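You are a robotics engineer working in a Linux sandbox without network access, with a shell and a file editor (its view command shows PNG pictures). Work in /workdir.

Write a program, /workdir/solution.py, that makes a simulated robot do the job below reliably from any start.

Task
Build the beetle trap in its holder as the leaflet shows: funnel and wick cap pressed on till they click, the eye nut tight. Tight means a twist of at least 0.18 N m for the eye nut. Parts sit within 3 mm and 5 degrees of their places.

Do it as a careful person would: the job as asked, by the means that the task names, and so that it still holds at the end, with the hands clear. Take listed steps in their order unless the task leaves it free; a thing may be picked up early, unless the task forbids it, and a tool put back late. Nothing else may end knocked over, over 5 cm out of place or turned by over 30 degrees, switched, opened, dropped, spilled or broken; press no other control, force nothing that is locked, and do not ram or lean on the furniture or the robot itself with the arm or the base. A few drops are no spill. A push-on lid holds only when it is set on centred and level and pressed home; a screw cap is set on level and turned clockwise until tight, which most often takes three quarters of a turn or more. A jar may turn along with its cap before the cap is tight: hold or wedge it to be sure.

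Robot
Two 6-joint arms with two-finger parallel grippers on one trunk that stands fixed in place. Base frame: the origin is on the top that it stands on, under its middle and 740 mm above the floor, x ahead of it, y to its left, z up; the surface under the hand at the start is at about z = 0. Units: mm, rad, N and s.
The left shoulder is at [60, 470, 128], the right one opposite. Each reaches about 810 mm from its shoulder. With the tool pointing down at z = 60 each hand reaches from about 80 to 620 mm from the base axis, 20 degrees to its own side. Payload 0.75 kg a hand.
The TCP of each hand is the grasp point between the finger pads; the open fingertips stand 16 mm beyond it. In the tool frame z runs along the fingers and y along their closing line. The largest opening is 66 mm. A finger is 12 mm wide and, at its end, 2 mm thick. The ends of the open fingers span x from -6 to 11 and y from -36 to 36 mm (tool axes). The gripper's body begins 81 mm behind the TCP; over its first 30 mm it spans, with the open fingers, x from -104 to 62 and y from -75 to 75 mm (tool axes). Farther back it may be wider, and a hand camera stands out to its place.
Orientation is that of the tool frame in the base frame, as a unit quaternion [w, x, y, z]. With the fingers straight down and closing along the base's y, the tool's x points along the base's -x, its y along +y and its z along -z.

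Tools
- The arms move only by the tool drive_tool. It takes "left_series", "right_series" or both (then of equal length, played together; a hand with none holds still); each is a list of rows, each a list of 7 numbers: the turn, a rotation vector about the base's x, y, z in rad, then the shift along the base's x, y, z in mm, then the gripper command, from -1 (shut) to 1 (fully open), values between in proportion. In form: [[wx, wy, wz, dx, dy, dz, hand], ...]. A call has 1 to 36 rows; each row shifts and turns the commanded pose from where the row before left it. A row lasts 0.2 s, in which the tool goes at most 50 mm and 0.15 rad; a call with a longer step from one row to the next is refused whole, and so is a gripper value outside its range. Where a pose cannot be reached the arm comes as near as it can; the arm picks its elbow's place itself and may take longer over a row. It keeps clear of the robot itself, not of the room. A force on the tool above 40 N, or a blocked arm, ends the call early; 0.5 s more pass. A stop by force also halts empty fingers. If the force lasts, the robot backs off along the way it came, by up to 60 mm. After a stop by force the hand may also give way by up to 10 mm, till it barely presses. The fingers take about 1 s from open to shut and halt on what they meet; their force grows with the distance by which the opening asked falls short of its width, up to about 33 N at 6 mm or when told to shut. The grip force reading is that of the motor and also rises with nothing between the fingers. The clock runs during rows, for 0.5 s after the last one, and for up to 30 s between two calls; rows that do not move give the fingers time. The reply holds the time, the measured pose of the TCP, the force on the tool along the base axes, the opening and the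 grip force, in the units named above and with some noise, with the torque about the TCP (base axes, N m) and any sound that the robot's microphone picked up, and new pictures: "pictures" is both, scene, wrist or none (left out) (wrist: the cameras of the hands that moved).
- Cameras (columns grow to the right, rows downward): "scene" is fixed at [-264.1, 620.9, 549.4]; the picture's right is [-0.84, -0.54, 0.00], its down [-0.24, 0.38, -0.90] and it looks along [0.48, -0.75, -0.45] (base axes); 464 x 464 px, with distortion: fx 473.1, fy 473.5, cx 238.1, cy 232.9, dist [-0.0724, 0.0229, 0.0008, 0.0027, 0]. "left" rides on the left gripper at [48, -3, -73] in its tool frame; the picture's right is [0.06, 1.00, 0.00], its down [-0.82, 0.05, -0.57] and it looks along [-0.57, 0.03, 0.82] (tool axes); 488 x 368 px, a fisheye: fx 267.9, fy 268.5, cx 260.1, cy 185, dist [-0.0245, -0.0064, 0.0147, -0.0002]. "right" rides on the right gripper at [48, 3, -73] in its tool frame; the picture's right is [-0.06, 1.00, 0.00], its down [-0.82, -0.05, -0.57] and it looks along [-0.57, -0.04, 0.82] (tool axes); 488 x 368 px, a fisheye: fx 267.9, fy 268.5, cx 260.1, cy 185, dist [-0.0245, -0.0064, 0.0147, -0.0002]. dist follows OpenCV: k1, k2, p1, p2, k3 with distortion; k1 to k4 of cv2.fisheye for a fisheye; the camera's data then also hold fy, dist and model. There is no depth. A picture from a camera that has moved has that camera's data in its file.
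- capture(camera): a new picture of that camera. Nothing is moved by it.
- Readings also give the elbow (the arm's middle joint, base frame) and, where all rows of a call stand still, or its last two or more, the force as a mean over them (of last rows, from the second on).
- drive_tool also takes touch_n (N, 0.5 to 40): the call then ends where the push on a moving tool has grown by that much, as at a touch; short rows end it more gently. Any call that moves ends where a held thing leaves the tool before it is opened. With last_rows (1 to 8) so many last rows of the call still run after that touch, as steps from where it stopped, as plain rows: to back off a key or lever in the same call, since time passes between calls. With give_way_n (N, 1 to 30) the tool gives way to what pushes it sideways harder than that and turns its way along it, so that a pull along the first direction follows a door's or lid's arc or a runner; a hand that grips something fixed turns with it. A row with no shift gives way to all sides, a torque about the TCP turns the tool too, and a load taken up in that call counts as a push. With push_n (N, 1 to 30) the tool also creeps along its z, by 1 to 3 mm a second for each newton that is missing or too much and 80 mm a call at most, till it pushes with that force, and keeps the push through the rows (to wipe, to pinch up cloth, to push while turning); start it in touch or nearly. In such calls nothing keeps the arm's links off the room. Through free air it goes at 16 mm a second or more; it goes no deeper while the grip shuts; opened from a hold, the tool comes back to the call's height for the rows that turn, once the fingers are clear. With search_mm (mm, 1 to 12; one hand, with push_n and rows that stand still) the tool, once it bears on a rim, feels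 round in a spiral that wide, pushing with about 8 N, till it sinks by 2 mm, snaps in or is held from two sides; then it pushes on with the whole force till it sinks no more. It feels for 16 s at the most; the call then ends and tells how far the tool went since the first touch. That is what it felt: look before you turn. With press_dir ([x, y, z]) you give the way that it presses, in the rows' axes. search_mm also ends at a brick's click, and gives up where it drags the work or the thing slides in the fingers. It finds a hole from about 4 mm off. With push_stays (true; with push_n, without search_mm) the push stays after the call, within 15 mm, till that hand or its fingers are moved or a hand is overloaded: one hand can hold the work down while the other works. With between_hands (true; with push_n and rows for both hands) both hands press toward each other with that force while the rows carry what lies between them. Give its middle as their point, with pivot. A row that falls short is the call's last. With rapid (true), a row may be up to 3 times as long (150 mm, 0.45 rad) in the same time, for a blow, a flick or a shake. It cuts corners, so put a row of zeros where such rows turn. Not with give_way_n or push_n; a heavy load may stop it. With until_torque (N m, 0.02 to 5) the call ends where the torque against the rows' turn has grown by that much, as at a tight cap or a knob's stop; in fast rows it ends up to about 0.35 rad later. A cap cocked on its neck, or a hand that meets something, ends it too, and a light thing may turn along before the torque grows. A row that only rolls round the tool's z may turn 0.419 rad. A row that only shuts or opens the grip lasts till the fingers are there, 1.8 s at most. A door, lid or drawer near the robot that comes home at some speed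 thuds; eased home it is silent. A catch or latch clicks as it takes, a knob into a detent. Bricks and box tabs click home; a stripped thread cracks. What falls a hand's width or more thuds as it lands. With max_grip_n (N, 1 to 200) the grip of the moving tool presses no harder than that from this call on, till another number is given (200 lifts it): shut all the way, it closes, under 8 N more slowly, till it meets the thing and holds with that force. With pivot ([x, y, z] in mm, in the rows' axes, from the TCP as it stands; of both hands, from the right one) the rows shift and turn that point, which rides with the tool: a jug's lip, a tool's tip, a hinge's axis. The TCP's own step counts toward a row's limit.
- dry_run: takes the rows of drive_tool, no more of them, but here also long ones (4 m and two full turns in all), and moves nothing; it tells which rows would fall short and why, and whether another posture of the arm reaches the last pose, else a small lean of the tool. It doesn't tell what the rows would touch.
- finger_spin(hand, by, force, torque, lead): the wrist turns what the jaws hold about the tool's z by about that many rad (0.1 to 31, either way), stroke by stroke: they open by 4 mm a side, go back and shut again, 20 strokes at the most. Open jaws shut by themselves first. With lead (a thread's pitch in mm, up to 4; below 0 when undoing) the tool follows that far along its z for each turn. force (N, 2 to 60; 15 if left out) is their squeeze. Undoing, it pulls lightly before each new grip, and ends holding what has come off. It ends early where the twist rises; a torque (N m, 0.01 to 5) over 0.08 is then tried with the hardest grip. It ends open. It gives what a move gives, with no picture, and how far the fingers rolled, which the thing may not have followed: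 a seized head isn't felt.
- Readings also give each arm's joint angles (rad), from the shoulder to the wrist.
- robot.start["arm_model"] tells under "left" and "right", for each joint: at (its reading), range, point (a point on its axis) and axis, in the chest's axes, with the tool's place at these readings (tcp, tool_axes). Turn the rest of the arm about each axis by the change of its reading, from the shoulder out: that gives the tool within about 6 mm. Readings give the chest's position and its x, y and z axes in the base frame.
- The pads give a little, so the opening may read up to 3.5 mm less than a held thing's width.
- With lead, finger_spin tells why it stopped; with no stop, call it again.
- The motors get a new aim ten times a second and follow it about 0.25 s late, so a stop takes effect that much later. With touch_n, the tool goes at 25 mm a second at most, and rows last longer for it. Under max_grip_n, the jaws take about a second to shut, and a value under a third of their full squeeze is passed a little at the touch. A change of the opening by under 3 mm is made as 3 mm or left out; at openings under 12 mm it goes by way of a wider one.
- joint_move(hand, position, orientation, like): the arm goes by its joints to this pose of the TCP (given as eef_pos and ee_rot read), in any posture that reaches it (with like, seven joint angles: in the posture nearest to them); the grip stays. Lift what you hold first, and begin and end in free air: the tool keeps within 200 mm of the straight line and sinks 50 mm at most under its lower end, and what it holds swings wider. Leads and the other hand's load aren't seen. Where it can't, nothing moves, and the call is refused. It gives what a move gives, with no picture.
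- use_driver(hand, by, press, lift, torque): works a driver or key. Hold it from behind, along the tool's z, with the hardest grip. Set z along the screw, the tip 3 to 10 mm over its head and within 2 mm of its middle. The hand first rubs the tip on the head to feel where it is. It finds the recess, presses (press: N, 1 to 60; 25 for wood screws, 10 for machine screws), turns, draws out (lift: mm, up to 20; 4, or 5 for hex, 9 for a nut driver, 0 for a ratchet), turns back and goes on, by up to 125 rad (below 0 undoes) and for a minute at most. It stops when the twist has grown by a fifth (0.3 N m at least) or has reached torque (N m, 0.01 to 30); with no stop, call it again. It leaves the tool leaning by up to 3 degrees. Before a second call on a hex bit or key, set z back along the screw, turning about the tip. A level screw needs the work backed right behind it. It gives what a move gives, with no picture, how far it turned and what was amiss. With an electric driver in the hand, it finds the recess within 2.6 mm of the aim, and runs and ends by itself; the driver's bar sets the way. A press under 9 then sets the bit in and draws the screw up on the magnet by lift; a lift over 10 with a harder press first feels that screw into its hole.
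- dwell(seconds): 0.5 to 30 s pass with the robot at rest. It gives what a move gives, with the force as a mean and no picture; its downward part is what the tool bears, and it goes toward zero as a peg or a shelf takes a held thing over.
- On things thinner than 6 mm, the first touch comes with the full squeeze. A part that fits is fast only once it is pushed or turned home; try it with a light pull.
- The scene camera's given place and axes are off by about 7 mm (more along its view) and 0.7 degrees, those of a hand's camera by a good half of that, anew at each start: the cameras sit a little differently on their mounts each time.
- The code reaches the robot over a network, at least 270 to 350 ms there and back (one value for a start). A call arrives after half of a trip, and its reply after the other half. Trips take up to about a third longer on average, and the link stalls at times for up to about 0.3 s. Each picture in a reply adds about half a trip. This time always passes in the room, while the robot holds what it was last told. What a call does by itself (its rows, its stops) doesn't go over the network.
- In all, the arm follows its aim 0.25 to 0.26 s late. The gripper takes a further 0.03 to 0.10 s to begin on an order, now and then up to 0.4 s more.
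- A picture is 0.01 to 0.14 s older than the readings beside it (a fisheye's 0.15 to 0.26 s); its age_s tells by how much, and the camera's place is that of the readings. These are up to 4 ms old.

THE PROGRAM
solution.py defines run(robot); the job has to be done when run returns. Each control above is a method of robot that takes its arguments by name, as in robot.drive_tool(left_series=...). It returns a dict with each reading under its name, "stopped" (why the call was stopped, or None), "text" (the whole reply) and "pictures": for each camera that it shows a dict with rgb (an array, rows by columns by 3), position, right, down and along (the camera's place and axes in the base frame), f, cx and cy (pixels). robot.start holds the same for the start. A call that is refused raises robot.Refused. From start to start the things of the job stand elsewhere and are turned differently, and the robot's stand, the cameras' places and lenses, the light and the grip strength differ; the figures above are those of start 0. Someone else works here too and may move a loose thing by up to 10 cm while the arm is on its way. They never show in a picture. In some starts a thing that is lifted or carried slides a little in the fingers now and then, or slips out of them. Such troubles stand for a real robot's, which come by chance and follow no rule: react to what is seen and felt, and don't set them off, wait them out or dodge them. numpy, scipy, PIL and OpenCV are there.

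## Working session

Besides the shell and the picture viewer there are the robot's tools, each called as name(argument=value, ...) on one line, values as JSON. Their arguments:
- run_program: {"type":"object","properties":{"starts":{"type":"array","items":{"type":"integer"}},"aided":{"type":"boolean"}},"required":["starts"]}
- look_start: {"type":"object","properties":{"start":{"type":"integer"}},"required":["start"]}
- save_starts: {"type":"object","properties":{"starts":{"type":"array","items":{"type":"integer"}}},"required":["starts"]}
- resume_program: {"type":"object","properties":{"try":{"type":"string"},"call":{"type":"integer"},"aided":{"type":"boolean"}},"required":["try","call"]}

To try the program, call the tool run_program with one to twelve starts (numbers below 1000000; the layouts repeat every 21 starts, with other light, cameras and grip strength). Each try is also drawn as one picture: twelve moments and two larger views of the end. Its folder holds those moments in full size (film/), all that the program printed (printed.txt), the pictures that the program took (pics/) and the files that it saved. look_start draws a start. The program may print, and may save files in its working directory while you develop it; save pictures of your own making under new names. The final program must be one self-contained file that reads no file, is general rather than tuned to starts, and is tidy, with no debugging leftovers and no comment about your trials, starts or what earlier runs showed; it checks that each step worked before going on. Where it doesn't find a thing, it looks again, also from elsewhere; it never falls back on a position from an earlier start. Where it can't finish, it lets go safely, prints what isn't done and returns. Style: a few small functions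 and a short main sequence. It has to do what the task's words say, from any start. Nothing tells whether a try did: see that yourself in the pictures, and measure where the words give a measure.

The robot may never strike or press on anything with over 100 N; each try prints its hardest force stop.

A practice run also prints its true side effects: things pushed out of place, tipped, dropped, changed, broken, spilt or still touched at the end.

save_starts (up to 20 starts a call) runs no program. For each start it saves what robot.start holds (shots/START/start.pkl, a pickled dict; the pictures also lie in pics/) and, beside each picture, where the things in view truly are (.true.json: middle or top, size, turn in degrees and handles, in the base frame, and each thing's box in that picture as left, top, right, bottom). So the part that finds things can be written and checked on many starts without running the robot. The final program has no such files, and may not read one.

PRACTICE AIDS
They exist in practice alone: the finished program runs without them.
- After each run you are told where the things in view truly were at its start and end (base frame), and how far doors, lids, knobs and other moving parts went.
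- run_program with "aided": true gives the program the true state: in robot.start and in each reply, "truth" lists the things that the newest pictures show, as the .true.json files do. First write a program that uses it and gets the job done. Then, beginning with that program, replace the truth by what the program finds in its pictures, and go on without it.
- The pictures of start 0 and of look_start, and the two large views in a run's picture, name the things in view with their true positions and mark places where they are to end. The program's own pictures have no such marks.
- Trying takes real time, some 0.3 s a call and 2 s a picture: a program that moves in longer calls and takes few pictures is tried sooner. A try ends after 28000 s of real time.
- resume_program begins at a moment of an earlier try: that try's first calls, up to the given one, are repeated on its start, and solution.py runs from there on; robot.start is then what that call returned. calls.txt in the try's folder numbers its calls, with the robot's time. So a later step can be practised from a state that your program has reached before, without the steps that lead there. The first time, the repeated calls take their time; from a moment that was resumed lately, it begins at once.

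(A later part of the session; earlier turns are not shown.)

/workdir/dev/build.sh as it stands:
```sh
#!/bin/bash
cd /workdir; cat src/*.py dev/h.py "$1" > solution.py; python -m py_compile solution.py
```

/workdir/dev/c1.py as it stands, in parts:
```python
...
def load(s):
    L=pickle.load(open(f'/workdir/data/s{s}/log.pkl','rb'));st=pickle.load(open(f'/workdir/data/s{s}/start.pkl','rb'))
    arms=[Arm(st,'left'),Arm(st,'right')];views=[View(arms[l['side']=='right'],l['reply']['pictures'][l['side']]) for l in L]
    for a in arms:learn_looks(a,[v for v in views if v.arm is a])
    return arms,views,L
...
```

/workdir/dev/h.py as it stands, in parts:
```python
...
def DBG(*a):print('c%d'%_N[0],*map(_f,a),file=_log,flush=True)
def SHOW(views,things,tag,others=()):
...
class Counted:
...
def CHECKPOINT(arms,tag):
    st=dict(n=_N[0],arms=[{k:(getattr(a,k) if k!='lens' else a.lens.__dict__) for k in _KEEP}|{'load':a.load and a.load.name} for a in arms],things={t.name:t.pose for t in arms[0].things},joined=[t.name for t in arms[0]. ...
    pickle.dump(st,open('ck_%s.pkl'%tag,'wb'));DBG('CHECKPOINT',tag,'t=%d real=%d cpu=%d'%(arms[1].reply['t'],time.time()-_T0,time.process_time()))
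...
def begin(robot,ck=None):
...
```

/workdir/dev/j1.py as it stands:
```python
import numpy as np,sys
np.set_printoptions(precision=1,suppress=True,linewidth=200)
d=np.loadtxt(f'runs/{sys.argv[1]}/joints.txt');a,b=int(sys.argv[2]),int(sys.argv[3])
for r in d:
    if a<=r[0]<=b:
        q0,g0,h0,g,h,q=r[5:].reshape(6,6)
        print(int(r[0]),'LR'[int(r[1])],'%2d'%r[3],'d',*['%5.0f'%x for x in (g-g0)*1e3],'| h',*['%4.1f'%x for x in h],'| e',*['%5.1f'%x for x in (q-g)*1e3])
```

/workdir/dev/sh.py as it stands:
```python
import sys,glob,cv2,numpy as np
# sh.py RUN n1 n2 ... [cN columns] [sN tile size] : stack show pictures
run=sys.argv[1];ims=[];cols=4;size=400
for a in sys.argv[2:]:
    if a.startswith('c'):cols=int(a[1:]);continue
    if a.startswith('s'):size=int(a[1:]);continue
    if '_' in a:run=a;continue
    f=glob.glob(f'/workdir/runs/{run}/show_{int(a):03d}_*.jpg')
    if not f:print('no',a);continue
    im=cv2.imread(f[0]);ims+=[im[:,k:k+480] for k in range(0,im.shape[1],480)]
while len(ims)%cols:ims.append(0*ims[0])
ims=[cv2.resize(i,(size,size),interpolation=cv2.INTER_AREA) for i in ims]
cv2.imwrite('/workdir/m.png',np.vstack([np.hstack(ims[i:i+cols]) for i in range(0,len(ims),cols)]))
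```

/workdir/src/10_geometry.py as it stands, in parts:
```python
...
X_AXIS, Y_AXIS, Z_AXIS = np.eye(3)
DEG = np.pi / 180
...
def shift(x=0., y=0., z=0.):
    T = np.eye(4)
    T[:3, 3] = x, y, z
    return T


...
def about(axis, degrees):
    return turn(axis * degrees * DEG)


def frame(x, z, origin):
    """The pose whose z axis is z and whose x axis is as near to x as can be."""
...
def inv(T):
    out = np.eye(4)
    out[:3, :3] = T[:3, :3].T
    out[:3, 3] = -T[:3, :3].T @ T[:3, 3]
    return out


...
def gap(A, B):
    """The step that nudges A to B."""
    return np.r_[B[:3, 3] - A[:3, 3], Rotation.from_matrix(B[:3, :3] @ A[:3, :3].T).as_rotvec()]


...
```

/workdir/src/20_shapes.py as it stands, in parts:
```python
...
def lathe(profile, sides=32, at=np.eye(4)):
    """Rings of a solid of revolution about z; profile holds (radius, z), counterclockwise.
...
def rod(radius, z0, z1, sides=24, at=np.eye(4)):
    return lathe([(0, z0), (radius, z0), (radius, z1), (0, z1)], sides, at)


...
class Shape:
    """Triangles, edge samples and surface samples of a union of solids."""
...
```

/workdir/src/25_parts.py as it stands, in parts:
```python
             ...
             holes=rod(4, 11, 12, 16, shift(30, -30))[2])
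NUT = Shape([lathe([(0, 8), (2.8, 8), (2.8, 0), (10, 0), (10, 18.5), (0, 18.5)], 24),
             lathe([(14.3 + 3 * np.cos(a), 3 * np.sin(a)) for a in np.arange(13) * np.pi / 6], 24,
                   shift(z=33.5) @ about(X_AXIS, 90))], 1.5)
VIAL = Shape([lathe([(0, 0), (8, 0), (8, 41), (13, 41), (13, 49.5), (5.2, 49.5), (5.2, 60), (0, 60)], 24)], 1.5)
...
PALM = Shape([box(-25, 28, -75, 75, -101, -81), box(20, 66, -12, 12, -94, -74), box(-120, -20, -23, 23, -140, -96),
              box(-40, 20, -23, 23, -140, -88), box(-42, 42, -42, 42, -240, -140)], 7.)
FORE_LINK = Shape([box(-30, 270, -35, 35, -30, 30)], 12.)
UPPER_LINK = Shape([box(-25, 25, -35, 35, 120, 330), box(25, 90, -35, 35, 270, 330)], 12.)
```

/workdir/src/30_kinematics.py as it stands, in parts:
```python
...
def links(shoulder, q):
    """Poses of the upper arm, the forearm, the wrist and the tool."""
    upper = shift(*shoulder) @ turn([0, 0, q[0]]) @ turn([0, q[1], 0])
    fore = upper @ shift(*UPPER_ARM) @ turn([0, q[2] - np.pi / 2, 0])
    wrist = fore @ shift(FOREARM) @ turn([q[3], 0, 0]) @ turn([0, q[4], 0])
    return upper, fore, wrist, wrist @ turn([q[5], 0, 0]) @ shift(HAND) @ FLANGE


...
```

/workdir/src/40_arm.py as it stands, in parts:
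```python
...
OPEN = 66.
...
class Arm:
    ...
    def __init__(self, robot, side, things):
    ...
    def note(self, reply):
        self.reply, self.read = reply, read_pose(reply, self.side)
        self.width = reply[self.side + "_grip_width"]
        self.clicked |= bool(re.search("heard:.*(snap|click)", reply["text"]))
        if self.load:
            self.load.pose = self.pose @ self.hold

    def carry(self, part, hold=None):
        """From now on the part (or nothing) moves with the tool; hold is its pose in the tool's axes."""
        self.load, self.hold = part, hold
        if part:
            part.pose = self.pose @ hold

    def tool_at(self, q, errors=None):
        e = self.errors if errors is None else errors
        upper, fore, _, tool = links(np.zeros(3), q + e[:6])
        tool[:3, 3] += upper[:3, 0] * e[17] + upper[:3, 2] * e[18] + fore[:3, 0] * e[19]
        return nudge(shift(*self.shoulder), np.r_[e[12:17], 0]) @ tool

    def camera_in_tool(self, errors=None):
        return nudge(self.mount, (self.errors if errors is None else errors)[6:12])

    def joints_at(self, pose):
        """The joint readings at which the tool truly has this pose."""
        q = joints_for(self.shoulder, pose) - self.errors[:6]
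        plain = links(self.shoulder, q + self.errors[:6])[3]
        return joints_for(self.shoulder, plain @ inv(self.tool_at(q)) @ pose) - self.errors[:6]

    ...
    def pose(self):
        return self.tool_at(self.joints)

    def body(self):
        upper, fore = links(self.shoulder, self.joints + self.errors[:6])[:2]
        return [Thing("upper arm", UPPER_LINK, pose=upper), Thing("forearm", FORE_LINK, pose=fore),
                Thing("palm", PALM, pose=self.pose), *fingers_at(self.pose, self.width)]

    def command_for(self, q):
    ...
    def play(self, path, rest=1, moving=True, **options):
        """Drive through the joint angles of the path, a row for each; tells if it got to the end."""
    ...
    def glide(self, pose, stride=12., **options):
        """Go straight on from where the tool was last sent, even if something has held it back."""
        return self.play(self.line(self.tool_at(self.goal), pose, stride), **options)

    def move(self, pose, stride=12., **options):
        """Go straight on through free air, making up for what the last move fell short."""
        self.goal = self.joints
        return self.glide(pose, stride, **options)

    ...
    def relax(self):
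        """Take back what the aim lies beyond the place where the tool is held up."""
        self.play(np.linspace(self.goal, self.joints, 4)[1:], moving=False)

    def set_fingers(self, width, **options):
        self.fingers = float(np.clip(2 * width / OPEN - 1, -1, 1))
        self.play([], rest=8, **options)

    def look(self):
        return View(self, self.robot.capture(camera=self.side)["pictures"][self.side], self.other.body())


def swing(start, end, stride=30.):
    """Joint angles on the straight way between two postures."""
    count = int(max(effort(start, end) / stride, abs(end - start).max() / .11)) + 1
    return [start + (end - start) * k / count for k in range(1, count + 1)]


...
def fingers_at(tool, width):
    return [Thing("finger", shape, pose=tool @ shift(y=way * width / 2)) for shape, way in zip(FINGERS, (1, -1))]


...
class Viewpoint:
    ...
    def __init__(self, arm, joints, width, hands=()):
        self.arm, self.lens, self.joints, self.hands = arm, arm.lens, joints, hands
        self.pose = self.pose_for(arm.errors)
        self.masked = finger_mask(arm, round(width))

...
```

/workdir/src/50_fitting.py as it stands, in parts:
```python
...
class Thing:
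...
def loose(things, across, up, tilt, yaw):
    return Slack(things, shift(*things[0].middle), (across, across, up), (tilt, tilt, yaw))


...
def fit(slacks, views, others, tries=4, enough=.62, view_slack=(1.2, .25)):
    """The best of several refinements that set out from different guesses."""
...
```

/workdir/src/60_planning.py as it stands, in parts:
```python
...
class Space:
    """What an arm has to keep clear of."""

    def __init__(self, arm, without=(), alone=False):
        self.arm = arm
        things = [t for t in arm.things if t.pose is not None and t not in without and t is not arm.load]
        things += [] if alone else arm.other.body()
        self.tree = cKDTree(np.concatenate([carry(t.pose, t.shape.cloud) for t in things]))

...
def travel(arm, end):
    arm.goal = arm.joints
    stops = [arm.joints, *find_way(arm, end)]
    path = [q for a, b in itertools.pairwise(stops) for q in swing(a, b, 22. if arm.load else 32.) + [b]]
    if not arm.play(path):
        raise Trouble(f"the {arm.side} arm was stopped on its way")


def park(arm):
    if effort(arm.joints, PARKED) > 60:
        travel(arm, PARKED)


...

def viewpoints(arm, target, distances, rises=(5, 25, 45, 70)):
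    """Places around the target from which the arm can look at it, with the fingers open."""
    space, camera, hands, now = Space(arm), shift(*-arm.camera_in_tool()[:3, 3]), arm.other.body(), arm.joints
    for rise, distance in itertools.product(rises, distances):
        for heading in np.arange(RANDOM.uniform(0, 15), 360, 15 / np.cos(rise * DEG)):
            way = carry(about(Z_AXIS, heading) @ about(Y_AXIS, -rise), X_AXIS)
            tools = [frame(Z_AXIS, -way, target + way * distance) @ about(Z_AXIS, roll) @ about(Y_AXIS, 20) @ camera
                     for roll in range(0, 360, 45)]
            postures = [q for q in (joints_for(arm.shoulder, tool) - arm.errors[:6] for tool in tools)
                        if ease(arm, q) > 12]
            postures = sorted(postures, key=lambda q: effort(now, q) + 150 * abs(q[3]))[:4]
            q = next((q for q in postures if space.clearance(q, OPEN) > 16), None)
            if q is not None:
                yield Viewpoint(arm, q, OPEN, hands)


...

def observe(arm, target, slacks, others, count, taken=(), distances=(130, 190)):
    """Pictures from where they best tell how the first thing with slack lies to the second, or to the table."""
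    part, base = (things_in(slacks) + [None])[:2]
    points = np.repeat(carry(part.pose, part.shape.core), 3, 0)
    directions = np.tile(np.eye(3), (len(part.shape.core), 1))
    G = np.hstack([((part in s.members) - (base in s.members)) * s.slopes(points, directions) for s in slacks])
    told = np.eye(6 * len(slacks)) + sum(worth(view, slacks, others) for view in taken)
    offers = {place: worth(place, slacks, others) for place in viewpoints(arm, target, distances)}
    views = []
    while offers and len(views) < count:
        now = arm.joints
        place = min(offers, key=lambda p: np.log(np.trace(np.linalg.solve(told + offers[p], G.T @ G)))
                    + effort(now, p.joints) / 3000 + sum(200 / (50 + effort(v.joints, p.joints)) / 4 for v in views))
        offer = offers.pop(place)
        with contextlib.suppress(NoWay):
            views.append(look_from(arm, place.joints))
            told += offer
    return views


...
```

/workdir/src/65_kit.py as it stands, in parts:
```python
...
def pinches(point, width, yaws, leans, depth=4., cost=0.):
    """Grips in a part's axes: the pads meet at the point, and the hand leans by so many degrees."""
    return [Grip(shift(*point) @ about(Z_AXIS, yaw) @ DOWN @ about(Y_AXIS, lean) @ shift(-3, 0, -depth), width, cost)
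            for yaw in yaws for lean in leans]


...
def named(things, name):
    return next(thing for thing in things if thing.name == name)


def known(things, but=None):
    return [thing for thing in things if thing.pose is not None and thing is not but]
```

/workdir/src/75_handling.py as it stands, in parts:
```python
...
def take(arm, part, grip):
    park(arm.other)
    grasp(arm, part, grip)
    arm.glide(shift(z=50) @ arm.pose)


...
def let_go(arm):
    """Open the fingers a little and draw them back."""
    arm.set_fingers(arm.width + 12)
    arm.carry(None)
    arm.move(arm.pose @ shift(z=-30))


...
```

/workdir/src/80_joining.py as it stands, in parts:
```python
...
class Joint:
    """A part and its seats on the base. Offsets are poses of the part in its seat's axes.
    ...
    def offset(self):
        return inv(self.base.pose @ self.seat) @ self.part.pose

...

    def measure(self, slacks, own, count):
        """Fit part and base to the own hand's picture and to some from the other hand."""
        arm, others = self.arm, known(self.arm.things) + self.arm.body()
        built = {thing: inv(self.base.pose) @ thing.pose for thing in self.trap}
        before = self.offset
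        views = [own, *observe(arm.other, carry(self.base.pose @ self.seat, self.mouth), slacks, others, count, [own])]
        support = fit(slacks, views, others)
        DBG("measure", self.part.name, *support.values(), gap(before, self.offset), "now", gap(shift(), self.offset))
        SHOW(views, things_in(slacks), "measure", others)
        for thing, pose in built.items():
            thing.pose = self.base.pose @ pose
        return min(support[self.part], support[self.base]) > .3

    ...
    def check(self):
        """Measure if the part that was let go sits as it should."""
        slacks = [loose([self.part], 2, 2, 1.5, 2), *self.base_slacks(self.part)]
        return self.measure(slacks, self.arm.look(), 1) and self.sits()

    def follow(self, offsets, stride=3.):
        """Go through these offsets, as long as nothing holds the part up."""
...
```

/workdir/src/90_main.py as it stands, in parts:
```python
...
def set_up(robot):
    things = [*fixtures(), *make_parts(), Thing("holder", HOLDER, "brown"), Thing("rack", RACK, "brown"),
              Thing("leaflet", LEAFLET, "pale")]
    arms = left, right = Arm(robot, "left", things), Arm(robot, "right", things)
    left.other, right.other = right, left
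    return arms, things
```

View /workdir/m.png

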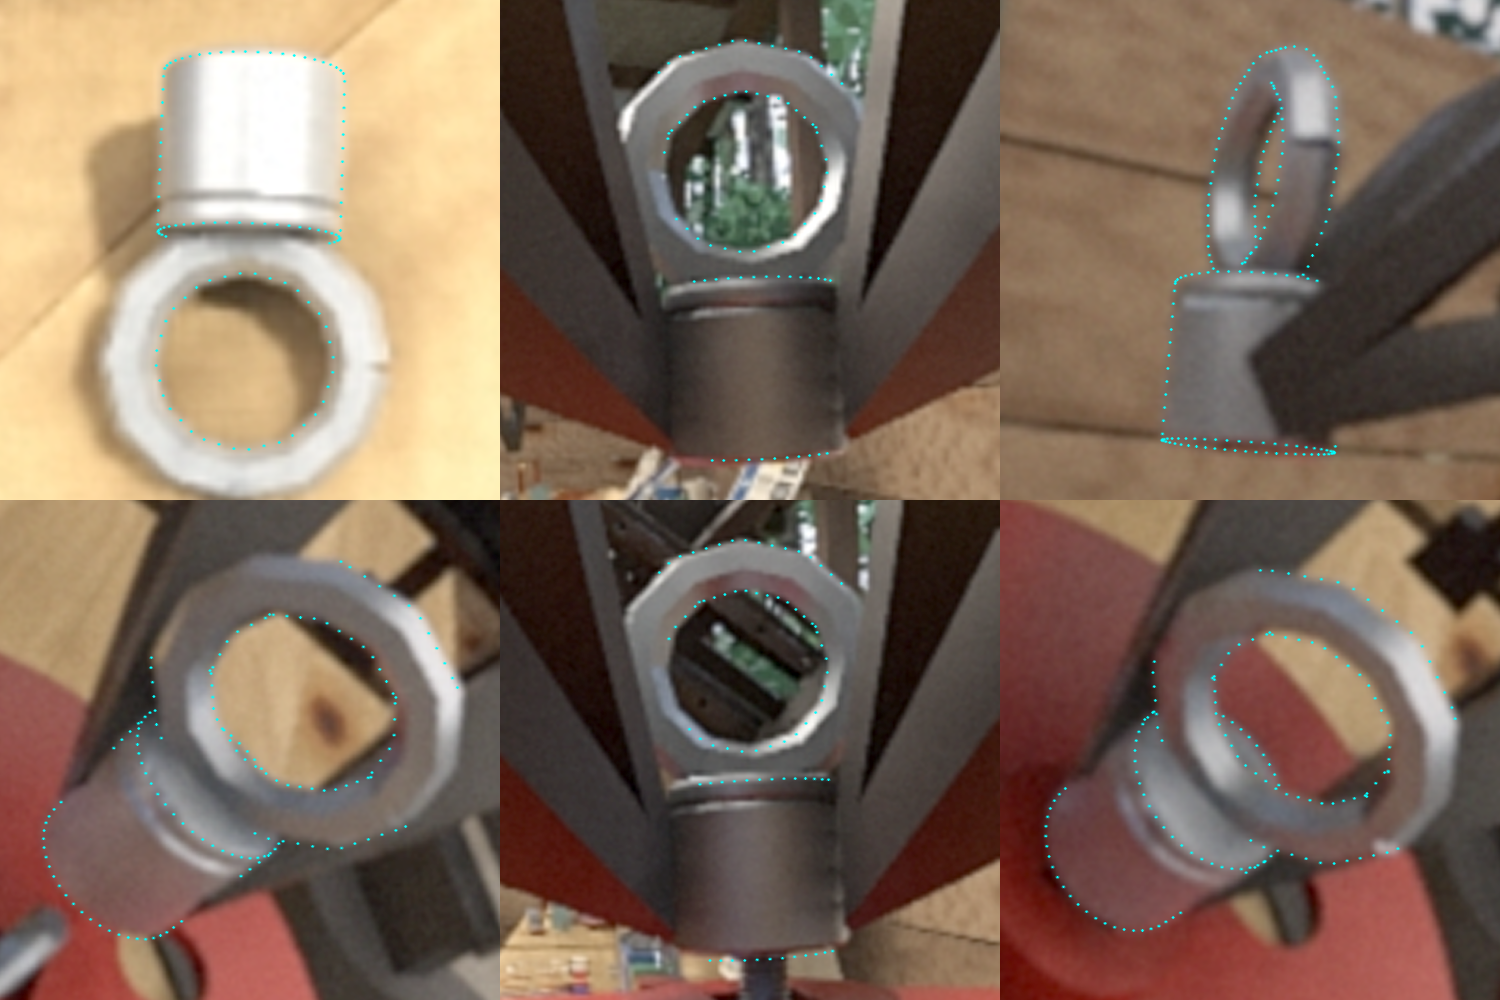

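```bash
cd /workdir && python - <<'E'
def sub(f,a,b,n=1):
    s=open(f).read();assert s.count(a)>=1,(f,a);open(f,'w').write(s.replace(a,b) if n==0 else s.replace(a,b,n))
sub('src/25_parts.py','''NUT = Shape([lathe([(0, 8), (2.8, 8), (2.8, 0), (10, 0), (10, 18.5), (0, 18.5)], 24),
             lathe([(14.3 + 3 * np.cos(a), 3 * np.sin(a)) for a in np.arange(13) * np.pi / 6], 24,
                   shift(z=33.5) @ about(X_AXIS, 90))], 1.5)''','''NUT = Shape([rod(10, 0, 18.5), lathe([(12.8 + 3.1 * np.cos(a), 3.1 * np.sin(a)) for a in np.arange(14) * np.pi / 6],
                                     12, shift(z=32.5) @ about(X_AXIS, 90) @ about(Z_AXIS, 15))], 1.5)''')
E
cat > dev/r9.py <<'E'
def run(robot):
    arms,things=begin(robot,'024_start2/ck_on.pkl');N=lambda n:named(things,n)
    try:
        nut=N('nut');arm=arms[1]
        j=Joint(nut,N('roof'),[pickle.load(open('/workdir/runs/024_start2/seat.pkl','rb'))],13.5,(0,0,15));j.arm=arm
        def T():return arm.reply['right_torque'][2],np.array(arm.reply['right_wrist_force'])
        DBG(j.follow([shift(z=h) for h in (4,2,0)]),*T())
        arm.relax();h=j.offset[2,3];DBG('rest',gap(shift(),j.offset),*T())
        for a in (-15,-30,-45):
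            arm.glide(j.tool_at(shift(z=h-1)@about(Z_AXIS,a)),6.);DBG('turn',gap(shift(),j.offset),*T())
        let_go(arm);arm.move(arm.pose@shift(z=-35))
        j.check();CHECKPOINT(arms,'set')
        q0=None
        for stroke in range(8):
            grips=pinches((0,0,9.5),20.,(0,180),(0,),9.)
            grip=min(grips,key=lambda g:arm.joints_at(nut.pose@g.pose)[5])
            nut.pose=frame(nut.pose[:3,0],j.base.pose[:3,2],carry(j.base.pose,[0,0,carry(inv(j.base.pose),nut.pose[:3,3])[2]]))
            tool=nut.pose@grip.pose
            if not stroke:
                arm.set_fingers(OPEN);travel(arm,arm.joints_at(tool@shift(z=-60)));arm.set_fingers(50);arm.move(tool@shift(z=-20))
            else:arm.play(swing(arm.goal,arm.joints_at(tool)))
            arm.move(tool);arm.move(tool)
            v=arm.look();b=nut.pose
            sup=fit([loose([nut],.5,1,.5,8),loose([j.base,nut],1.5,1,.5,1)],[v],known(things));SHOW([v],[nut,j.base],'top')
            DBG('top',*sup.values(),gap(b,nut.pose),gap(shift(),j.offset),arm.joints/DEG)
            tool=nut.pose@grip.pose;arm.move(tool)
            arm.set_fingers(0,max_grip_n=200);DBG('width',arm.width,*T());arm.carry(nut,inv(arm.pose)@nut.pose)
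            tight=False
            for k in range(3):
                start=arm.tool_at(arm.goal)
                ok=arm.play([arm.joints_at(start@about(Z_AXIS,a)) for a in np.linspace(0,60,13)[1:]],until_torque=.25)
                DBG('stroke',stroke,k,ok,gap(shift(),j.offset),*T(),arm.width)
                if not ok:DBG(arm.reply['text']);tight=True;break
            arm.set_fingers(50);arm.carry(None)
            if tight:break
        arm.move(arm.pose@shift(z=-60));j.check();CHECKPOINT(arms,'nut')
    except Exception:DBG(traceback.format_exc())
E
dev/build.sh dev/r9.py
```

```text
(no output)
```

resume_program(try="024_start2", call=359)

```text
start 2: the program ran to its end; ended at 1169 s after 29 calls; force stops 0; side effects: none; picture: runs/025_start2/film.png
truly, at the start (base frame, mm): catch jar middle [174.0, -129.0, 38.0], turned 69.0 degrees; drain strainer middle [359.0, 244.0, 29.0], turned -9.0 degrees; trap fin middle [331.0, 122.0, 70.0], turned 2.0 degrees; trap fin middle [332.0, 77.0, 70.0], turned 2.0 degrees; trap fin middle [334.0, 32.0, 70.0], turned 2.0 degrees; trap fin middle [335.0, -13.0, 70.0], turned 2.0 degrees; trap roof middle [304.0, -524.0, 12.0], turned -41.0 degrees; lure vial middle [105.0, -19.0, 30.0], turned -98.0 degrees; trap funnel middle [290.0, -310.0, 99.0], turned -90.0 degrees; eye nut middle [467.0, -287.0, 8.0], turned 43.0 degrees; wick cap middle [163.0, -321.0, 10.0], turned 110.0 degrees
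truly, at the end (base frame, mm): catch jar middle [290.0, -140.0, 46.0], turned -90.0 degrees; trap fin middle [290.0, -101.0, 179.0], turned 90.0 degrees; trap fin middle [251.0, -140.0, 179.0], turned -179.0 degrees; trap roof middle [291.0, -140.0, 247.0], turned -89.0 degrees; lure vial middle [105.0, -19.0, 30.0], turned -98.0 degrees; trap funnel middle [290.0, -140.0, 174.0], turned 91.0 degrees; eye nut middle [290.0, -140.0, 288.0], turned 83.0 degrees; wick cap middle [163.0, -321.0, 10.0], turned 110.0 degrees; fin rack middle [309.0, 54.0, 22.0], turned -88.0 degrees; trap leaflet middle [563.0, -16.0, 133.0], turned -80.0 degrees
```

```bash
cd /workdir && cat runs/025_start2/dbg.txt; python dev/sh.py 025_start2 1 2 3 c3 s450
```

```text
c360 follow [0.0 0.0 4.0] [-0.5 -0.5 -0.2 -0.2 -0.4 -0.4]
c361 follow [0.0 0.0 2.0] [-0.4 -0.4 1.7 -0.2 -0.4 -0.4]
c362 follow [0.0 0.0 0.0] [0.1 -0.5 3.8 -0.3 -0.4 -0.2]
c362 True -0.27 [1.7 3.1 10.1]
c363 rest [0.0 -0.4 3.8 -0.4 -0.4 -0.2] -0.27 [-1.2 0.8 4.7]
c364 turn [1.2 1.8 3.6 -0.1 -0.2 -14.8] 0.11 [5.8 5.1 3.1]
c365 turn [0.9 0.2 4.1 -0.1 -0.1 -29.8] 0.21 [-0.3 -5.3 -1.0]
c366 turn [1.2 -0.3 3.9 -0.0 -0.1 -44.5] 0.09 [-1.2 -5.1 -1.2]
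c372 measure nut 0.52 0.74 [-0.3 -0.3 1.6 0.4 1.8 1.1] now [-0.2 0.1 3.4 0.3 2.6 -43.3]
c372 CHECKPOINT set t=1116 real=162 cpu=3
c379 top 0.53 0.80 [-0.8 0.4 -0.6 0.1 -0.7 1.4] [0.4 -0.4 2.6 -0.5 0.3 -42.1] [54.0 11.9 63.8 -37.2 6124.5 -4089.9]
c381 width 17.60 -0.28 [13.7 1.6 19.1]
c382 STOPPED stopped in row 11 (right hand): the torque grew by the amount asked; the commanded pose is now the measured one
c382 stroke 0 0 False [7.3 -4.8 2.7 -1.9 -1.8 -82.0] -0.10 [-4.4 -7.4 -6.8] 17.60
c382 t: 1148.2
left_eef_pos: [276.4, -92.4, 286.3]
left_ee_rot: [-0.213, -0.389, 0.785, -0.433]
left_wrist_force: [-0.6, -0.1, -1.0]
left_torque: [-0.14, -0.08, 0.14]
left_grip_width: 65.2
left_gripper_force: 0.1
left_joint angles: [1.07, 0.312, 0.0, 1.264, 0.653, 0.728, 1.686]
left_elbow: [131.9, 339.0, 395.0]
right_eef_pos: [288.6, -141.9, 282.0]
right_ee_rot: [-0.001, -0.687, 0.727, 0.0]
right_wrist_force: [-4.4, -7.4, -6.8]
right_torque: [0.44, -0.07, -0.1]
right_grip_width: 17.6
right_gripper_force: 33.3
right_joint angles: [0.962, 0.166, 0.0, 1.176, 0.0, 1.801, -0.553]
right_elbow: [122.1, -381.1, 413.9]
right joints allow a turn about the tool's z of: [3.491, -2.443]
chest position: [0.1, 0.1, 128.2]
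chest axes: [[1.0, 0.0, 0.0], [0.0, 1.0, 0.0], [0.0, 0.0, 1.0]]
stopped in row 11 (right hand): the torque grew by the amount asked; the commanded pose is now the measured one
c388 measure nut 0.40 0.78 [1.7 0.9 1.6 1.0 -1.7 1.6] now [8.7 -3.7 4.3 0.2 -2.4 -80.0]
c388 CHECKPOINT nut t=1154 real=205 cpu=5
```

View /workdir/m.png

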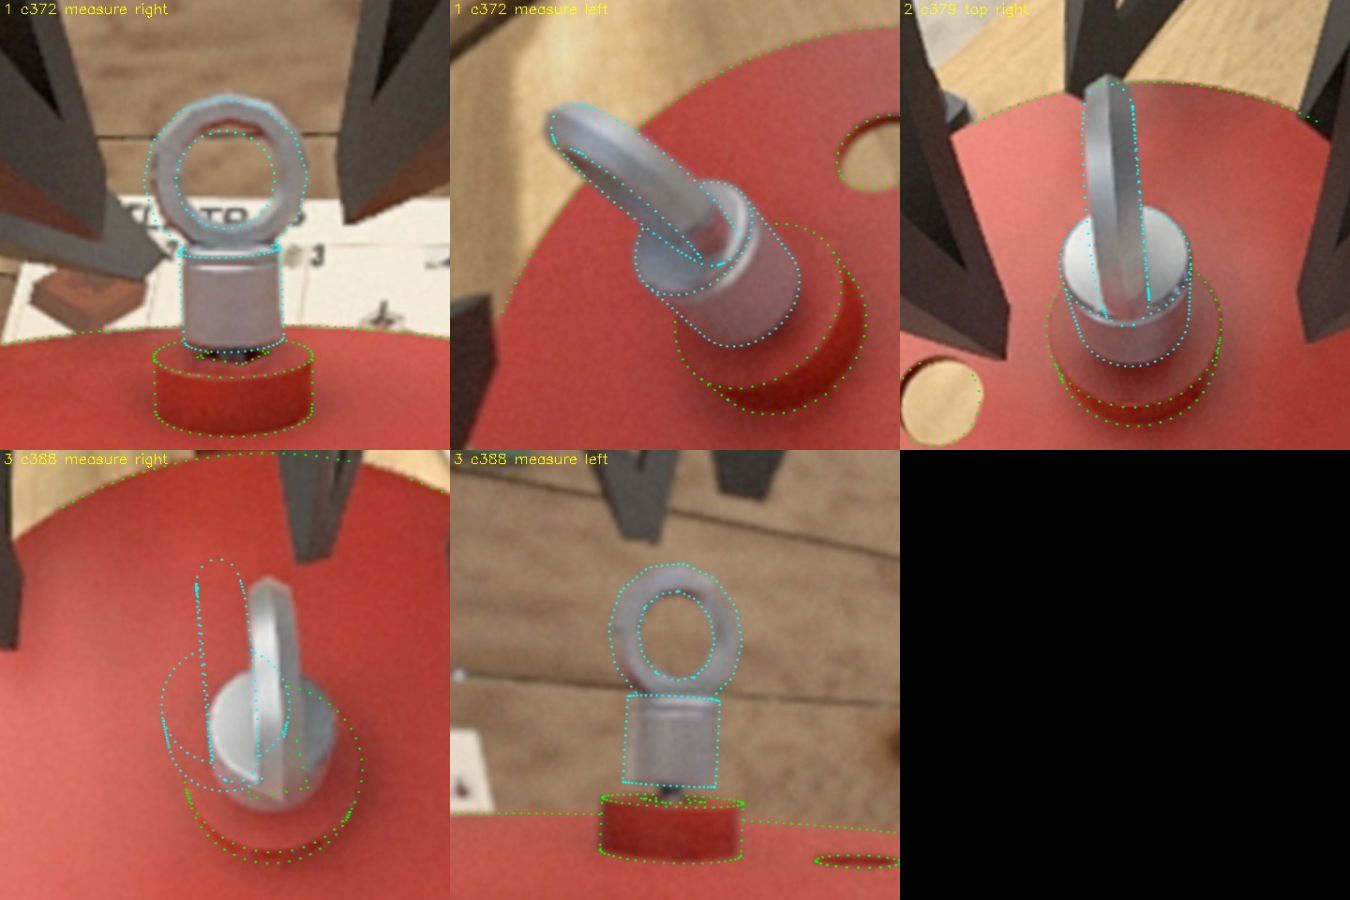

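```bash
cd /workdir && python dev/j1.py 025_start2 373 388; sed -n '373,385p' runs/025_start2/calls.txt | cut -c1-260; tail -12 runs/025_start2/joints.txt | awk '{print $1, $6,$7,$8,$9,$10,$11, "->", $36,$37,$38,$39,$40,$41}'
```

```text
374 R 28 d  -481   800 -1361   979  1109 -2372 | h -1.0  1.0 -1.0  1.0  1.0 -1.0 | e  -4.6  27.3 -62.7  14.9  38.9  17.1
376 R  6 d     4  -118   345   -14  -232   -13 | h  0.5 -1.0  1.0 -1.0 -1.0 -1.0 | e  -5.6 -17.0  -5.3   5.9   2.7   2.9
377 R  4 d     6    -7   109    -6   -82    -3 | h  1.0 -1.0  1.0 -1.0 -1.0 -1.0 | e  -7.8 -17.0   8.1 -11.9  -5.3   2.7
378 R  1 d     8    17    -8    12     5    -3 | h  1.0  1.0 -1.0  1.0  0.8 -1.0 | e -10.5   5.6 -18.7 -11.9  11.2   2.5
380 R  2 d    18   -14    33     2   -26   -22 | h  1.0 -1.0  1.0  1.0 -1.0 -1.0 | e -11.8  -7.7   1.7  -6.7   3.8  13.3
382 R 12 d     2   -28    30    10   -39   716 | h  1.0 -1.0  1.0  1.0 -1.0  1.0 | e   0.0   0.0   0.0   0.0   0.0   0.0
384 R  8 d     0    84  -334    -0   250    -0 | h  1.0  1.0 -1.0  0.9  1.0  0.9 | e   0.1  25.0 -16.2   0.1  11.7  -1.0
387 L 53 d  -498   -38    78  1717   295   462 | h -1.0  1.0  1.0  1.0  1.0  1.0 | e -24.5  40.2 -17.5  16.8  45.8 -50.1
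373 1124.9 s drive_tool
374 1131.8 s drive_tool
375 1134.6 s drive_tool
376 1136.9 s drive_tool
377 1138.8 s drive_tool
378 1140.0 s drive_tool
379 1140.5 s capture
380 1142.4 s drive_tool
381 1145.3 s drive_tool
382 1148.2 s drive_tool
383 1151.5 s drive_tool
384 1154.2 s drive_tool
385 1154.6 s capture
366 1.068 -0.4281 2.16745 -0.59632 0.46086 0.58454 -> 1.24803 -0.34958 2.10469 -1.00874 0.77196 1.15427
368 1.2465 -0.34615 2.10505 -1.00682 0.77678 1.13944 -> 1.32914 -0.41498 2.1134 -0.99236 0.88473 1.13368
369 1.32914 -0.41498 2.1134 -0.99236 0.88473 1.13368 -> 1.43288 -0.49169 2.11956 -0.97655 1.01202 1.12385
371 -1.04397 0.32802 1.23832 -0.68288 0.73583 -2.85749 -> -1.0562 0.3136 1.25165 -0.64733 0.72013 -1.68026
374 1.434 -0.49242 2.12054 -0.97836 1.01177 1.12375 -> 0.94802 0.33533 0.69671 0.01541 2.1599 -1.23119
376 0.94817 0.34318 0.68458 0.015 2.1662 -1.23568 -> 0.94701 0.20842 1.02387 0.00642 1.93651 -1.2454
377 0.94701 0.20842 1.02387 0.00642 1.93651 -1.2454 -> 0.94482 0.18478 1.14049 -0.01142 1.84905 -1.24559
378 0.94482 0.18478 1.14049 -0.01142 1.84905 -1.24559 -> 0.94206 0.20733 1.11367 -0.01134 1.86548 -1.24575
380 0.94206 0.20733 1.11367 -0.01134 1.86548 -1.24575 -> 0.9482 0.18516 1.14866 -0.01621 1.84379 -1.25498
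382 0.95127 0.18541 1.14912 -0.01467 1.83316 -1.26308 -> 0.96206 0.16531 1.17724 0.00042 1.801 -0.55208
384 0.96235 0.16543 1.17708 -0.0016 1.80144 -0.56073 -> 0.96281 0.27442 0.82663 -0.00169 2.06331 -0.56207
387 -1.0562 0.3136 1.25165 -0.64733 0.72013 -1.68026 -> -1.57843 0.31619 1.31237 1.08622 1.06066 -1.26812
```

```bash
cd /workdir && cat > dev/sub.py <<'E'
def sub(f,a,b,n=1):
    f='/workdir/src/'+f if '/' not in f else f
    s=open(f).read();assert s.count(a)>=1,(f,a);open(f,'w').write(s.replace(a,b) if n==0 else s.replace(a,b,n))
E
python - <<'E'
exec(open('dev/sub.py').read())
sub('60_planning.py','''    def __init__(self, arm, without=(), alone=False):
        self.arm = arm
        things = [t for t in arm.things if t.pose is not None and t not in without and t is not arm.load]
        things += [] if alone else arm.other.body()
''','''    def __init__(self, arm, without=(), alone=False, extra=()):
        self.arm = arm
        things = [t for t in arm.things if t.pose is not None and t not in without and t is not arm.load]
        things += [*extra, *([] if alone else arm.other.body())]
''')
sub('60_planning.py','''def viewpoints(arm, target, distances, rises=(5, 25, 45, 70)):
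    """Places around the target from which the arm can look at it, with the fingers open."""
    space, camera, hands, now = Space(arm), shift(*-arm.camera_in_tool()[:3, 3]), arm.other.body(), arm.joints
''','''def viewpoints(arm, target, distances, avoid=(), rises=(5, 25, 45, 70)):
    """Places around the target from which the arm can look at it, with the fingers open."""
    space, camera = Space(arm, extra=avoid), shift(*-arm.camera_in_tool()[:3, 3])
    hands, now = arm.other.body(), arm.joints
''')
sub('60_planning.py','count, taken=(), distances=(130, 190)):','count, taken=(), avoid=(), distances=(130, 190)):')
sub('60_planning.py','viewpoints(arm, target, distances)}','viewpoints(arm, target, distances, avoid)}')
sub('40_arm.py','''    def body(self):
        upper, fore = links(self.shoulder, self.joints + self.errors[:6])[:2]
        return [Thing("upper arm", UPPER_LINK, pose=upper), Thing("forearm", FORE_LINK, pose=fore),
                Thing("palm", PALM, pose=self.pose), *fingers_at(self.pose, self.width)]
''','''    def body(self, q=None):
        q = self.joints if q is None else q
        (upper, fore, *_), tool = links(self.shoulder, q + self.errors[:6]), self.tool_at(q)
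        return [Thing("upper arm", UPPER_LINK, pose=upper), Thing("forearm", FORE_LINK, pose=fore),
                Thing("palm", PALM, pose=tool), *fingers_at(tool, self.width)]
''')
sub('80_joining.py','''    def measure(self, slacks, own, count):
        """Fit part and base to the own hand's picture and to some from the other hand."""
        arm, others = self.arm, known(self.arm.things) + self.arm.body()
        built = {thing: inv(self.base.pose) @ thing.pose for thing in self.trap}
        before = self.offset
        views = [own, *observe(arm.other, carry(self.base.pose @ self.seat, self.mouth), slacks, others, count, [own])]
''','''    def swept(self):
        """The part and the arm that holds it, at the places that they are yet to pass."""
        tools = [self.tool_at(offset) for offset in self.way]
        tools += [tools[-1] @ shift(z=-back) for back in (30, 65)]
        return [*[Thing("part", self.part.shape, pose=tool @ self.arm.hold) for tool in tools[:-2]],
                *[link for tool in tools for link in self.arm.body(self.arm.joints_at(tool))]]

    def measure(self, slacks, own, count):
        """Fit part and base to the own hand's picture and to some from the other hand."""
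        arm, others = self.arm, known(self.arm.things) + self.arm.body()
        built = {thing: inv(self.base.pose) @ thing.pose for thing in self.trap}
        before = self.offset
        target, avoid = carry(self.base.pose @ self.seat, self.mouth), self.swept() if arm.load else ()
        views = [own, *observe(arm.other, target, slacks, others, count, [own], avoid)]
''')
s=open('dev/r9.py').read()
a=s.index("        DBG(j.follow(");b=s.index("        q0=None")
s=s[:a]+"        park(arm.other)\n"+s[b:]
s=s.replace("024_start2/ck_on.pkl","025_start2/ck_set.pkl").replace("arm.move(tool);arm.move(tool)","arm.move(tool)").replace("DBG(arm.reply['text']);","")
open('dev/r9.py','w').write(s)
E
dev/build.sh dev/r9.py
```

```text
(no output)
```

resume_program(try="025_start2", call=372)

```text
start 2: the program ran to its end; ended at 1364 s after 81 calls; force stops 0; side effects: none; picture: runs/026_start2/film.png
truly, at the start (base frame, mm): catch jar middle [174.0, -129.0, 38.0], turned 69.0 degrees; drain strainer middle [359.0, 244.0, 29.0], turned -9.0 degrees; trap fin middle [331.0, 122.0, 70.0], turned 2.0 degrees; trap fin middle [332.0, 77.0, 70.0], turned 2.0 degrees; trap fin middle [334.0, 32.0, 70.0], turned 2.0 degrees; trap fin middle [335.0, -13.0, 70.0], turned 2.0 degrees; trap roof middle [304.0, -524.0, 12.0], turned -41.0 degrees; lure vial middle [105.0, -19.0, 30.0], turned -98.0 degrees; trap funnel middle [290.0, -310.0, 99.0], turned -90.0 degrees; eye nut middle [467.0, -287.0, 8.0], turned 43.0 degrees; wick cap middle [163.0, -321.0, 10.0], turned 110.0 degrees
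truly, at the end (base frame, mm): catch jar middle [290.0, -140.0, 46.0], turned -90.0 degrees; trap fin middle [289.0, -100.0, 179.0], turned 91.0 degrees; trap fin middle [250.0, -141.0, 179.0], turned -180.0 degrees; trap roof middle [290.0, -141.0, 247.0], turned -89.0 degrees; lure vial middle [105.0, -19.0, 30.0], turned -98.0 degrees; trap funnel middle [290.0, -140.0, 174.0], turned 90.0 degrees; eye nut middle [290.0, -140.0, 285.0], turned -17.0 degrees; wick cap middle [163.0, -321.0, 10.0], turned 110.0 degrees; fin rack middle [309.0, 54.0, 22.0], turned -88.0 degrees; trap leaflet middle [563.0, -16.0, 133.0], turned -80.0 degrees
```

```bash
cd /workdir && cat runs/026_start2/dbg.txt; ls runs/026_start2/*.jpg | wc -l
```

```text
c379 top 0.51 0.81 [-0.8 0.5 -0.7 -0.0 -0.4 1.7] [0.4 -0.5 2.6 -0.2 0.1 -41.7] [54.5 11.4 65.0 3.7 6089.3 -4101.6]
c381 width 17.60 0.08 [6.9 8.5 3.4]
c382 stroke 0 0 True [3.8 1.8 2.7 -0.9 0.3 -101.0] 0.08 [1.3 -0.1 -0.9] 17.60
c383 stroke 0 1 True [7.8 1.4 5.9 -1.1 0.2 -161.1] 0.01 [-3.1 -3.4 -6.5] 17.60
c384 stroke 0 2 True [7.7 -1.2 8.4 0.8 -0.0 139.4] 0.02 [-3.2 -3.9 -5.8] 17.60
c388 top 0.45 0.78 [-0.2 -0.3 -4.6 0.3 -0.0 0.3] [0.1 -0.1 3.6 -0.3 0.3 138.8] [54.8 11.5 63.6 -16.9 6145.2 -4224.8]
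c390 width 17.60 0.06 [7.5 9.5 3.7]
c391 stroke 1 0 True [1.4 1.1 3.7 0.3 0.3 79.3] 0.04 [0.5 0.6 1.0] 17.60
c392 stroke 1 1 True [3.6 1.0 3.7 0.7 -0.1 19.2] 0.08 [3.9 4.9 1.0] 17.60
c393 stroke 1 2 True [4.4 -1.1 3.8 1.0 -0.3 -40.7] 0.08 [2.0 3.2 -0.6] 17.60
c397 top 0.52 0.82 [0.2 -0.4 -1.7 -0.6 -0.7 0.4] [0.3 -0.5 2.0 -0.1 0.8 -41.2] [54.8 11.4 65.1 -13.2 6090.3 -4218.3]
c399 width 17.60 -0.05 [2.7 4.8 6.5]
c400 stroke 2 0 True [3.1 -0.0 1.8 -0.8 1.0 -100.8] 0.04 [1.9 2.1 6.1] 17.60
c401 stroke 2 1 True [5.0 -0.7 2.0 -1.0 0.7 -160.9] 0.06 [-5.4 -9.3 -1.7] 17.60
c402 stroke 2 2 True [4.5 -3.3 1.9 0.7 -0.1 139.1] 0.04 [-7.3 -10.6 -3.1] 17.60
c406 top 0.55 0.82 [-1.0 1.3 -1.6 1.0 0.6 0.4] [1.0 -1.0 0.8 -1.2 0.8 140.0] [54.7 11.3 65.4 -29.0 6085.5 -4261.3]
c408 width 17.60 -0.01 [6.4 10.3 8.2]
c409 stroke 3 0 True [2.4 0.7 1.0 -1.3 0.5 80.6] 0.10 [6.8 7.8 6.1] 17.60
c410 stroke 3 1 True [3.9 -0.7 0.9 -1.1 -0.1 20.4] 0.01 [6.3 6.2 4.1] 17.60
c411 stroke 3 2 True [4.9 -3.4 1.6 -0.8 -0.5 -39.5] 0.05 [-1.3 -4.7 -2.0] 17.60
c415 top 0.50 0.80 [-0.9 1.0 -1.1 0.2 -0.4 0.8] [0.6 -0.6 0.7 -0.3 0.2 -39.2] [54.8 11.2 65.9 -25.7 6070.6 -4305.6]
c417 width 17.60 0.00 [8.4 10.8 5.9]
c418 stroke 4 0 True [3.4 1.6 1.0 -0.5 0.5 -98.9] 0.08 [-1.5 -1.8 0.5] 17.60
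c419 stroke 4 1 True [8.2 0.7 2.6 -0.9 0.5 -158.7] 0.04 [-2.5 -2.9 -3.2] 17.60
c420 stroke 4 2 True [7.8 -1.4 6.6 0.6 0.1 141.4] 0.07 [-5.0 -7.0 -12.0] 17.60
c424 top 0.48 0.83 [0.3 -0.1 -4.3 0.2 0.2 1.7] [0.0 0.3 2.0 -0.2 -0.1 142.5] [54.9 11.3 64.5 -13.0 6112.6 -4363.7]
c426 width 17.60 -0.02 [1.0 1.2 1.9]
c427 stroke 5 0 True [0.7 1.0 1.9 0.3 0.1 82.8] 0.08 [5.1 6.7 9.9] 17.60
c428 stroke 5 1 True [2.2 0.7 1.8 0.6 -0.1 22.9] 0.06 [3.8 6.3 8.0] 17.60
c429 stroke 5 2 True [2.0 -0.9 1.4 0.8 -0.1 -37.3] 0.01 [5.4 6.2 7.3] 17.60
c433 top 0.52 0.82 [-0.2 0.7 -2.3 0.4 -0.4 -0.3] [0.8 -0.9 -0.7 -0.5 -0.1 -37.2] [54.7 11.2 65.3 -13.8 6057.9 -4457.5]
c435 width 17.60 0.02 [4.3 4.8 -0.4]
c436 stroke 6 0 True [3.2 1.9 -0.3 -0.7 -0.1 -97.2] 0.07 [2.0 1.7 -0.4] 17.60
c437 stroke 6 1 True [6.7 1.6 -0.2 -0.4 0.2 -157.3] 0.05 [2.1 1.5 1.3] 17.60
c438 stroke 6 2 True [6.9 -1.4 -0.1 0.0 -0.2 142.8] 0.02 [-2.5 -5.5 -4.0] 17.60
c442 top 0.61 0.84 [-0.8 1.2 -0.6 0.3 -0.3 1.0] [0.4 -0.8 -1.0 0.2 0.5 144.0] [54.6 11.1 66.4 -12.3 6029.4 -4437.3]
c444 width 30.80 0.05 [3.5 4.2 0.5]
c445 stroke 7 0 True [3.7 -0.5 -0.5 0.4 0.6 84.3] 0.09 [3.5 3.8 0.4] 31.20
c446 stroke 7 1 True [5.3 -3.0 -0.6 0.3 0.5 25.0] 0.22 [6.1 8.5 4.1] 30.80
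c447 STOPPED stopped in row 3 (right hand): the held thing left the tool; the commanded pose is now the measured one
c447 stroke 7 2 False [10.1 -3.6 -0.3 0.5 -0.1 12.6] -0.08 [-3.4 -2.3 -0.5] 0.00
c453 measure nut 0.44 0.74 [-7.3 1.5 1.8 -3.2 -1.2 -12.0] now [3.4 -2.4 1.5 -2.9 -1.0 0.7]
c453 CHECKPOINT nut t=1352 real=376 cpu=6
9
```

```bash
cd /workdir && cat > dev/r10.py <<'E'
def run(robot):
    robot=Counted(robot);arms,things=set_up(robot);arm=arms[1]
    def roll(axis,tag):
        q0=arm.joints
        for sgn in (1,1,-1,-1,-1,1):
            arm.note(robot.drive_tool(right_series=[[*map(float,axis*sgn*.2),0,0,0,1]]*6+[[0]*6+[1]]*2));DBG(tag,list((arm.joints-q0)*1e3))
    DBG(arm.read[:3,3],arm.read[:3,2]*1e3)
    roll(-Z_AXIS,'vertical');roll(arm.read[:3,2],'read')
    for q in (np.array([.95,.185,1.15,0.1,1.84,-.3]),np.array([.7,-.3,1.9,0.6,1.0,.3])):
        T=links(arm.shoulder,q)[3]
        arm.note(robot.joint_move(hand='right',position=T[:3,3].tolist(),orientation=np.roll(Rotation.from_matrix(T[:3,:3]).as_quat(),1).tolist(),like=[q[0],q[1],0,q[2],q[3],q[4],q[5]]))
        DBG('joint_move',list((arm.joints-q)*1e3),arm.reply['text'][-200:])
        arm.note(robot.dwell(seconds=5));DBG('dwell',list((arm.joints-q)*1e3))
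        roll(T[:3,2],'target');roll(arm.read[:3,2],'read')
    DBG(robot.dry_run(right_series=[[0,0,0,0,0,1,1]])['text'])
E
dev/build.sh dev/r10.py
```

```text
(no output)
```

run_program(starts=[2])

```text
start 2: the program ran to its end; ended at 106 s after 41 calls; force stops 0; side effects: none; picture: runs/027_start2/film.png
truly, at the start (base frame, mm): catch jar middle [174.0, -129.0, 38.0], turned 69.0 degrees; drain strainer middle [359.0, 244.0, 29.0], turned -9.0 degrees; trap fin middle [331.0, 122.0, 70.0], turned 2.0 degrees; trap fin middle [332.0, 77.0, 70.0], turned 2.0 degrees; trap fin middle [334.0, 32.0, 70.0], turned 2.0 degrees; trap fin middle [335.0, -13.0, 70.0], turned 2.0 degrees; trap roof middle [304.0, -524.0, 12.0], turned -41.0 degrees; lure vial middle [105.0, -19.0, 30.0], turned -98.0 degrees; trap funnel middle [290.0, -310.0, 99.0], turned -90.0 degrees; eye nut middle [467.0, -287.0, 8.0], turned 43.0 degrees; wick cap middle [163.0, -321.0, 10.0], turned 110.0 degrees
truly, at the end (base frame, mm): catch jar middle [174.0, -129.0, 38.0], turned 69.0 degrees; drain strainer middle [359.0, 244.0, 29.0], turned -9.0 degrees; trap fin middle [331.0, 122.0, 70.0], turned 2.0 degrees; trap fin middle [332.0, 77.0, 70.0], turned 2.0 degrees; trap fin middle [334.0, 32.0, 70.0], turned 2.0 degrees; trap fin middle [335.0, -13.0, 70.0], turned 2.0 degrees; trap roof middle [304.0, -524.0, 12.0], turned -41.0 degrees; lure vial middle [105.0, -19.0, 30.0], turned -98.0 degrees; trap funnel middle [290.0, -310.0, 99.0], turned -90.0 degrees; eye nut middle [467.0, -287.0, 8.0], turned 43.0 degrees; wick cap middle [163.0, -321.0, 10.0], turned 110.0 degrees; fin rack middle [309.0, 54.0, 22.0], turned -88.0 degrees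; trap leaflet middle [563.0, -16.0, 133.0], turned -80.0 degrees
```

```bash
cd /workdir && cat runs/027_start2/dbg.txt
```

```text
c0 [284.9 -352.0 260.9] [-6.0 -6.0 -1000.0]
c1 vertical [2.1 -0.7 0.6 -3.1 2.6 1202.0]
c2 vertical [4.4 -0.5 0.2 -3.8 7.1 2404.7]
c3 vertical [-0.0 0.2 -0.8 -3.2 7.6 1205.4]
c4 vertical [0.7 0.4 -1.3 -1.7 1.9 6.5]
c5 vertical [-5.1 -1.2 0.4 3.6 0.9 -1200.9]
c6 vertical [-5.1 -0.3 -0.4 4.5 0.6 -4.6]
c7 read [7.7 2.4 -3.0 -10.4 8.5 1202.3]
c8 read [6.4 12.6 -8.8 -6.6 19.0 2397.6]
c9 read [10.1 11.5 -7.0 -13.1 13.2 1214.4]
c10 read [3.7 11.8 -5.1 -2.4 1.4 11.4]
c11 read [-6.7 12.5 -4.6 9.8 3.7 -1199.1]
c12 read [1.7 10.7 -2.5 -2.6 -0.2 -0.6]
c13 joint_move [-3.8 1.1 14.6 -3.2 -2.8 10.2] ght_joint angles: [0.946, 0.185, 0.0, 1.166, 0.096, 1.836, -0.291]
right_elbow: [126.9, -378.0, 412.0]
chest position: [0.1, 0.1, 128.2]
chest axes: [[1.0, 0.0, 0.0], [0.0, 1.0, 0.0], [0.0, 0.0, 1.0]]
c14 dwell [-3.0 2.9 11.4 -3.2 -1.5 9.5]
c15 target [2.4 7.1 -10.4 1.7 6.7 1188.2]
c16 target [1.4 5.8 -7.6 4.2 0.6 2382.8]
c17 target [1.4 6.1 -5.9 4.2 -0.3 1195.3]
c18 target [1.0 5.7 -5.3 3.8 -1.2 -9.3]
c19 target [1.9 7.0 -7.7 2.0 6.1 -1200.3]
c20 target [2.3 6.7 -6.6 4.3 1.2 -15.0]
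c21 read [5.1 0.3 -1.1 -12.7 12.6 1205.9]
c22 read [6.3 13.6 -20.3 -10.9 29.1 2403.9]
c23 read [6.5 13.3 -13.9 -14.9 15.2 1212.8]
c24 read [3.6 14.7 -3.8 -5.7 3.2 4.6]
c25 read [-2.9 14.9 -4.1 10.8 5.9 -1193.2]
c26 read [-1.1 13.3 -1.2 -2.0 1.0 5.1]
c27 joint_move [6.1 30.2 -5.9 -14.9 10.1 5.6] 
right_joint angles: [0.705, -0.269, 0.0, 1.895, 0.588, 1.011, 0.3]
right_elbow: [43.0, -485.2, 433.1]
chest position: [0.1, 0.1, 128.2]
chest axes: [[1.0, 0.0, 0.0], [0.0, 1.0, 0.0], [0.0, 0.0, 1.0]]
c28 dwell [4.1 28.9 -3.6 -10.9 9.2 1.4]
c29 target [-3.4 -3.8 3.9 3.5 -4.9 1197.9]
c30 target [-4.7 -4.6 4.7 5.8 -3.5 2401.4]
c31 target [-3.4 -5.2 4.9 2.4 -7.2 1210.2]
c32 target [-4.4 -6.0 8.2 10.3 -8.6 5.5]
c33 target [-2.8 -6.3 7.6 1.5 -8.1 -1190.2]
c34 target [-5.1 -5.0 7.4 10.4 -5.0 -2.6]
c35 read [15.0 -0.7 -13.6 -51.1 9.7 1243.9]
c36 read [17.0 -0.3 -35.2 -55.0 45.0 2440.0]
c37 read [18.2 -0.4 -21.5 -53.0 12.0 1256.1]
c38 read [6.0 -0.7 -2.4 -5.2 -3.6 5.3]
c39 read [-13.1 0.8 -5.0 24.5 27.3 -1226.0]
c40 read [0.2 -0.3 -3.6 -2.8 -0.1 -4.2]
c41 every row is in reach
```

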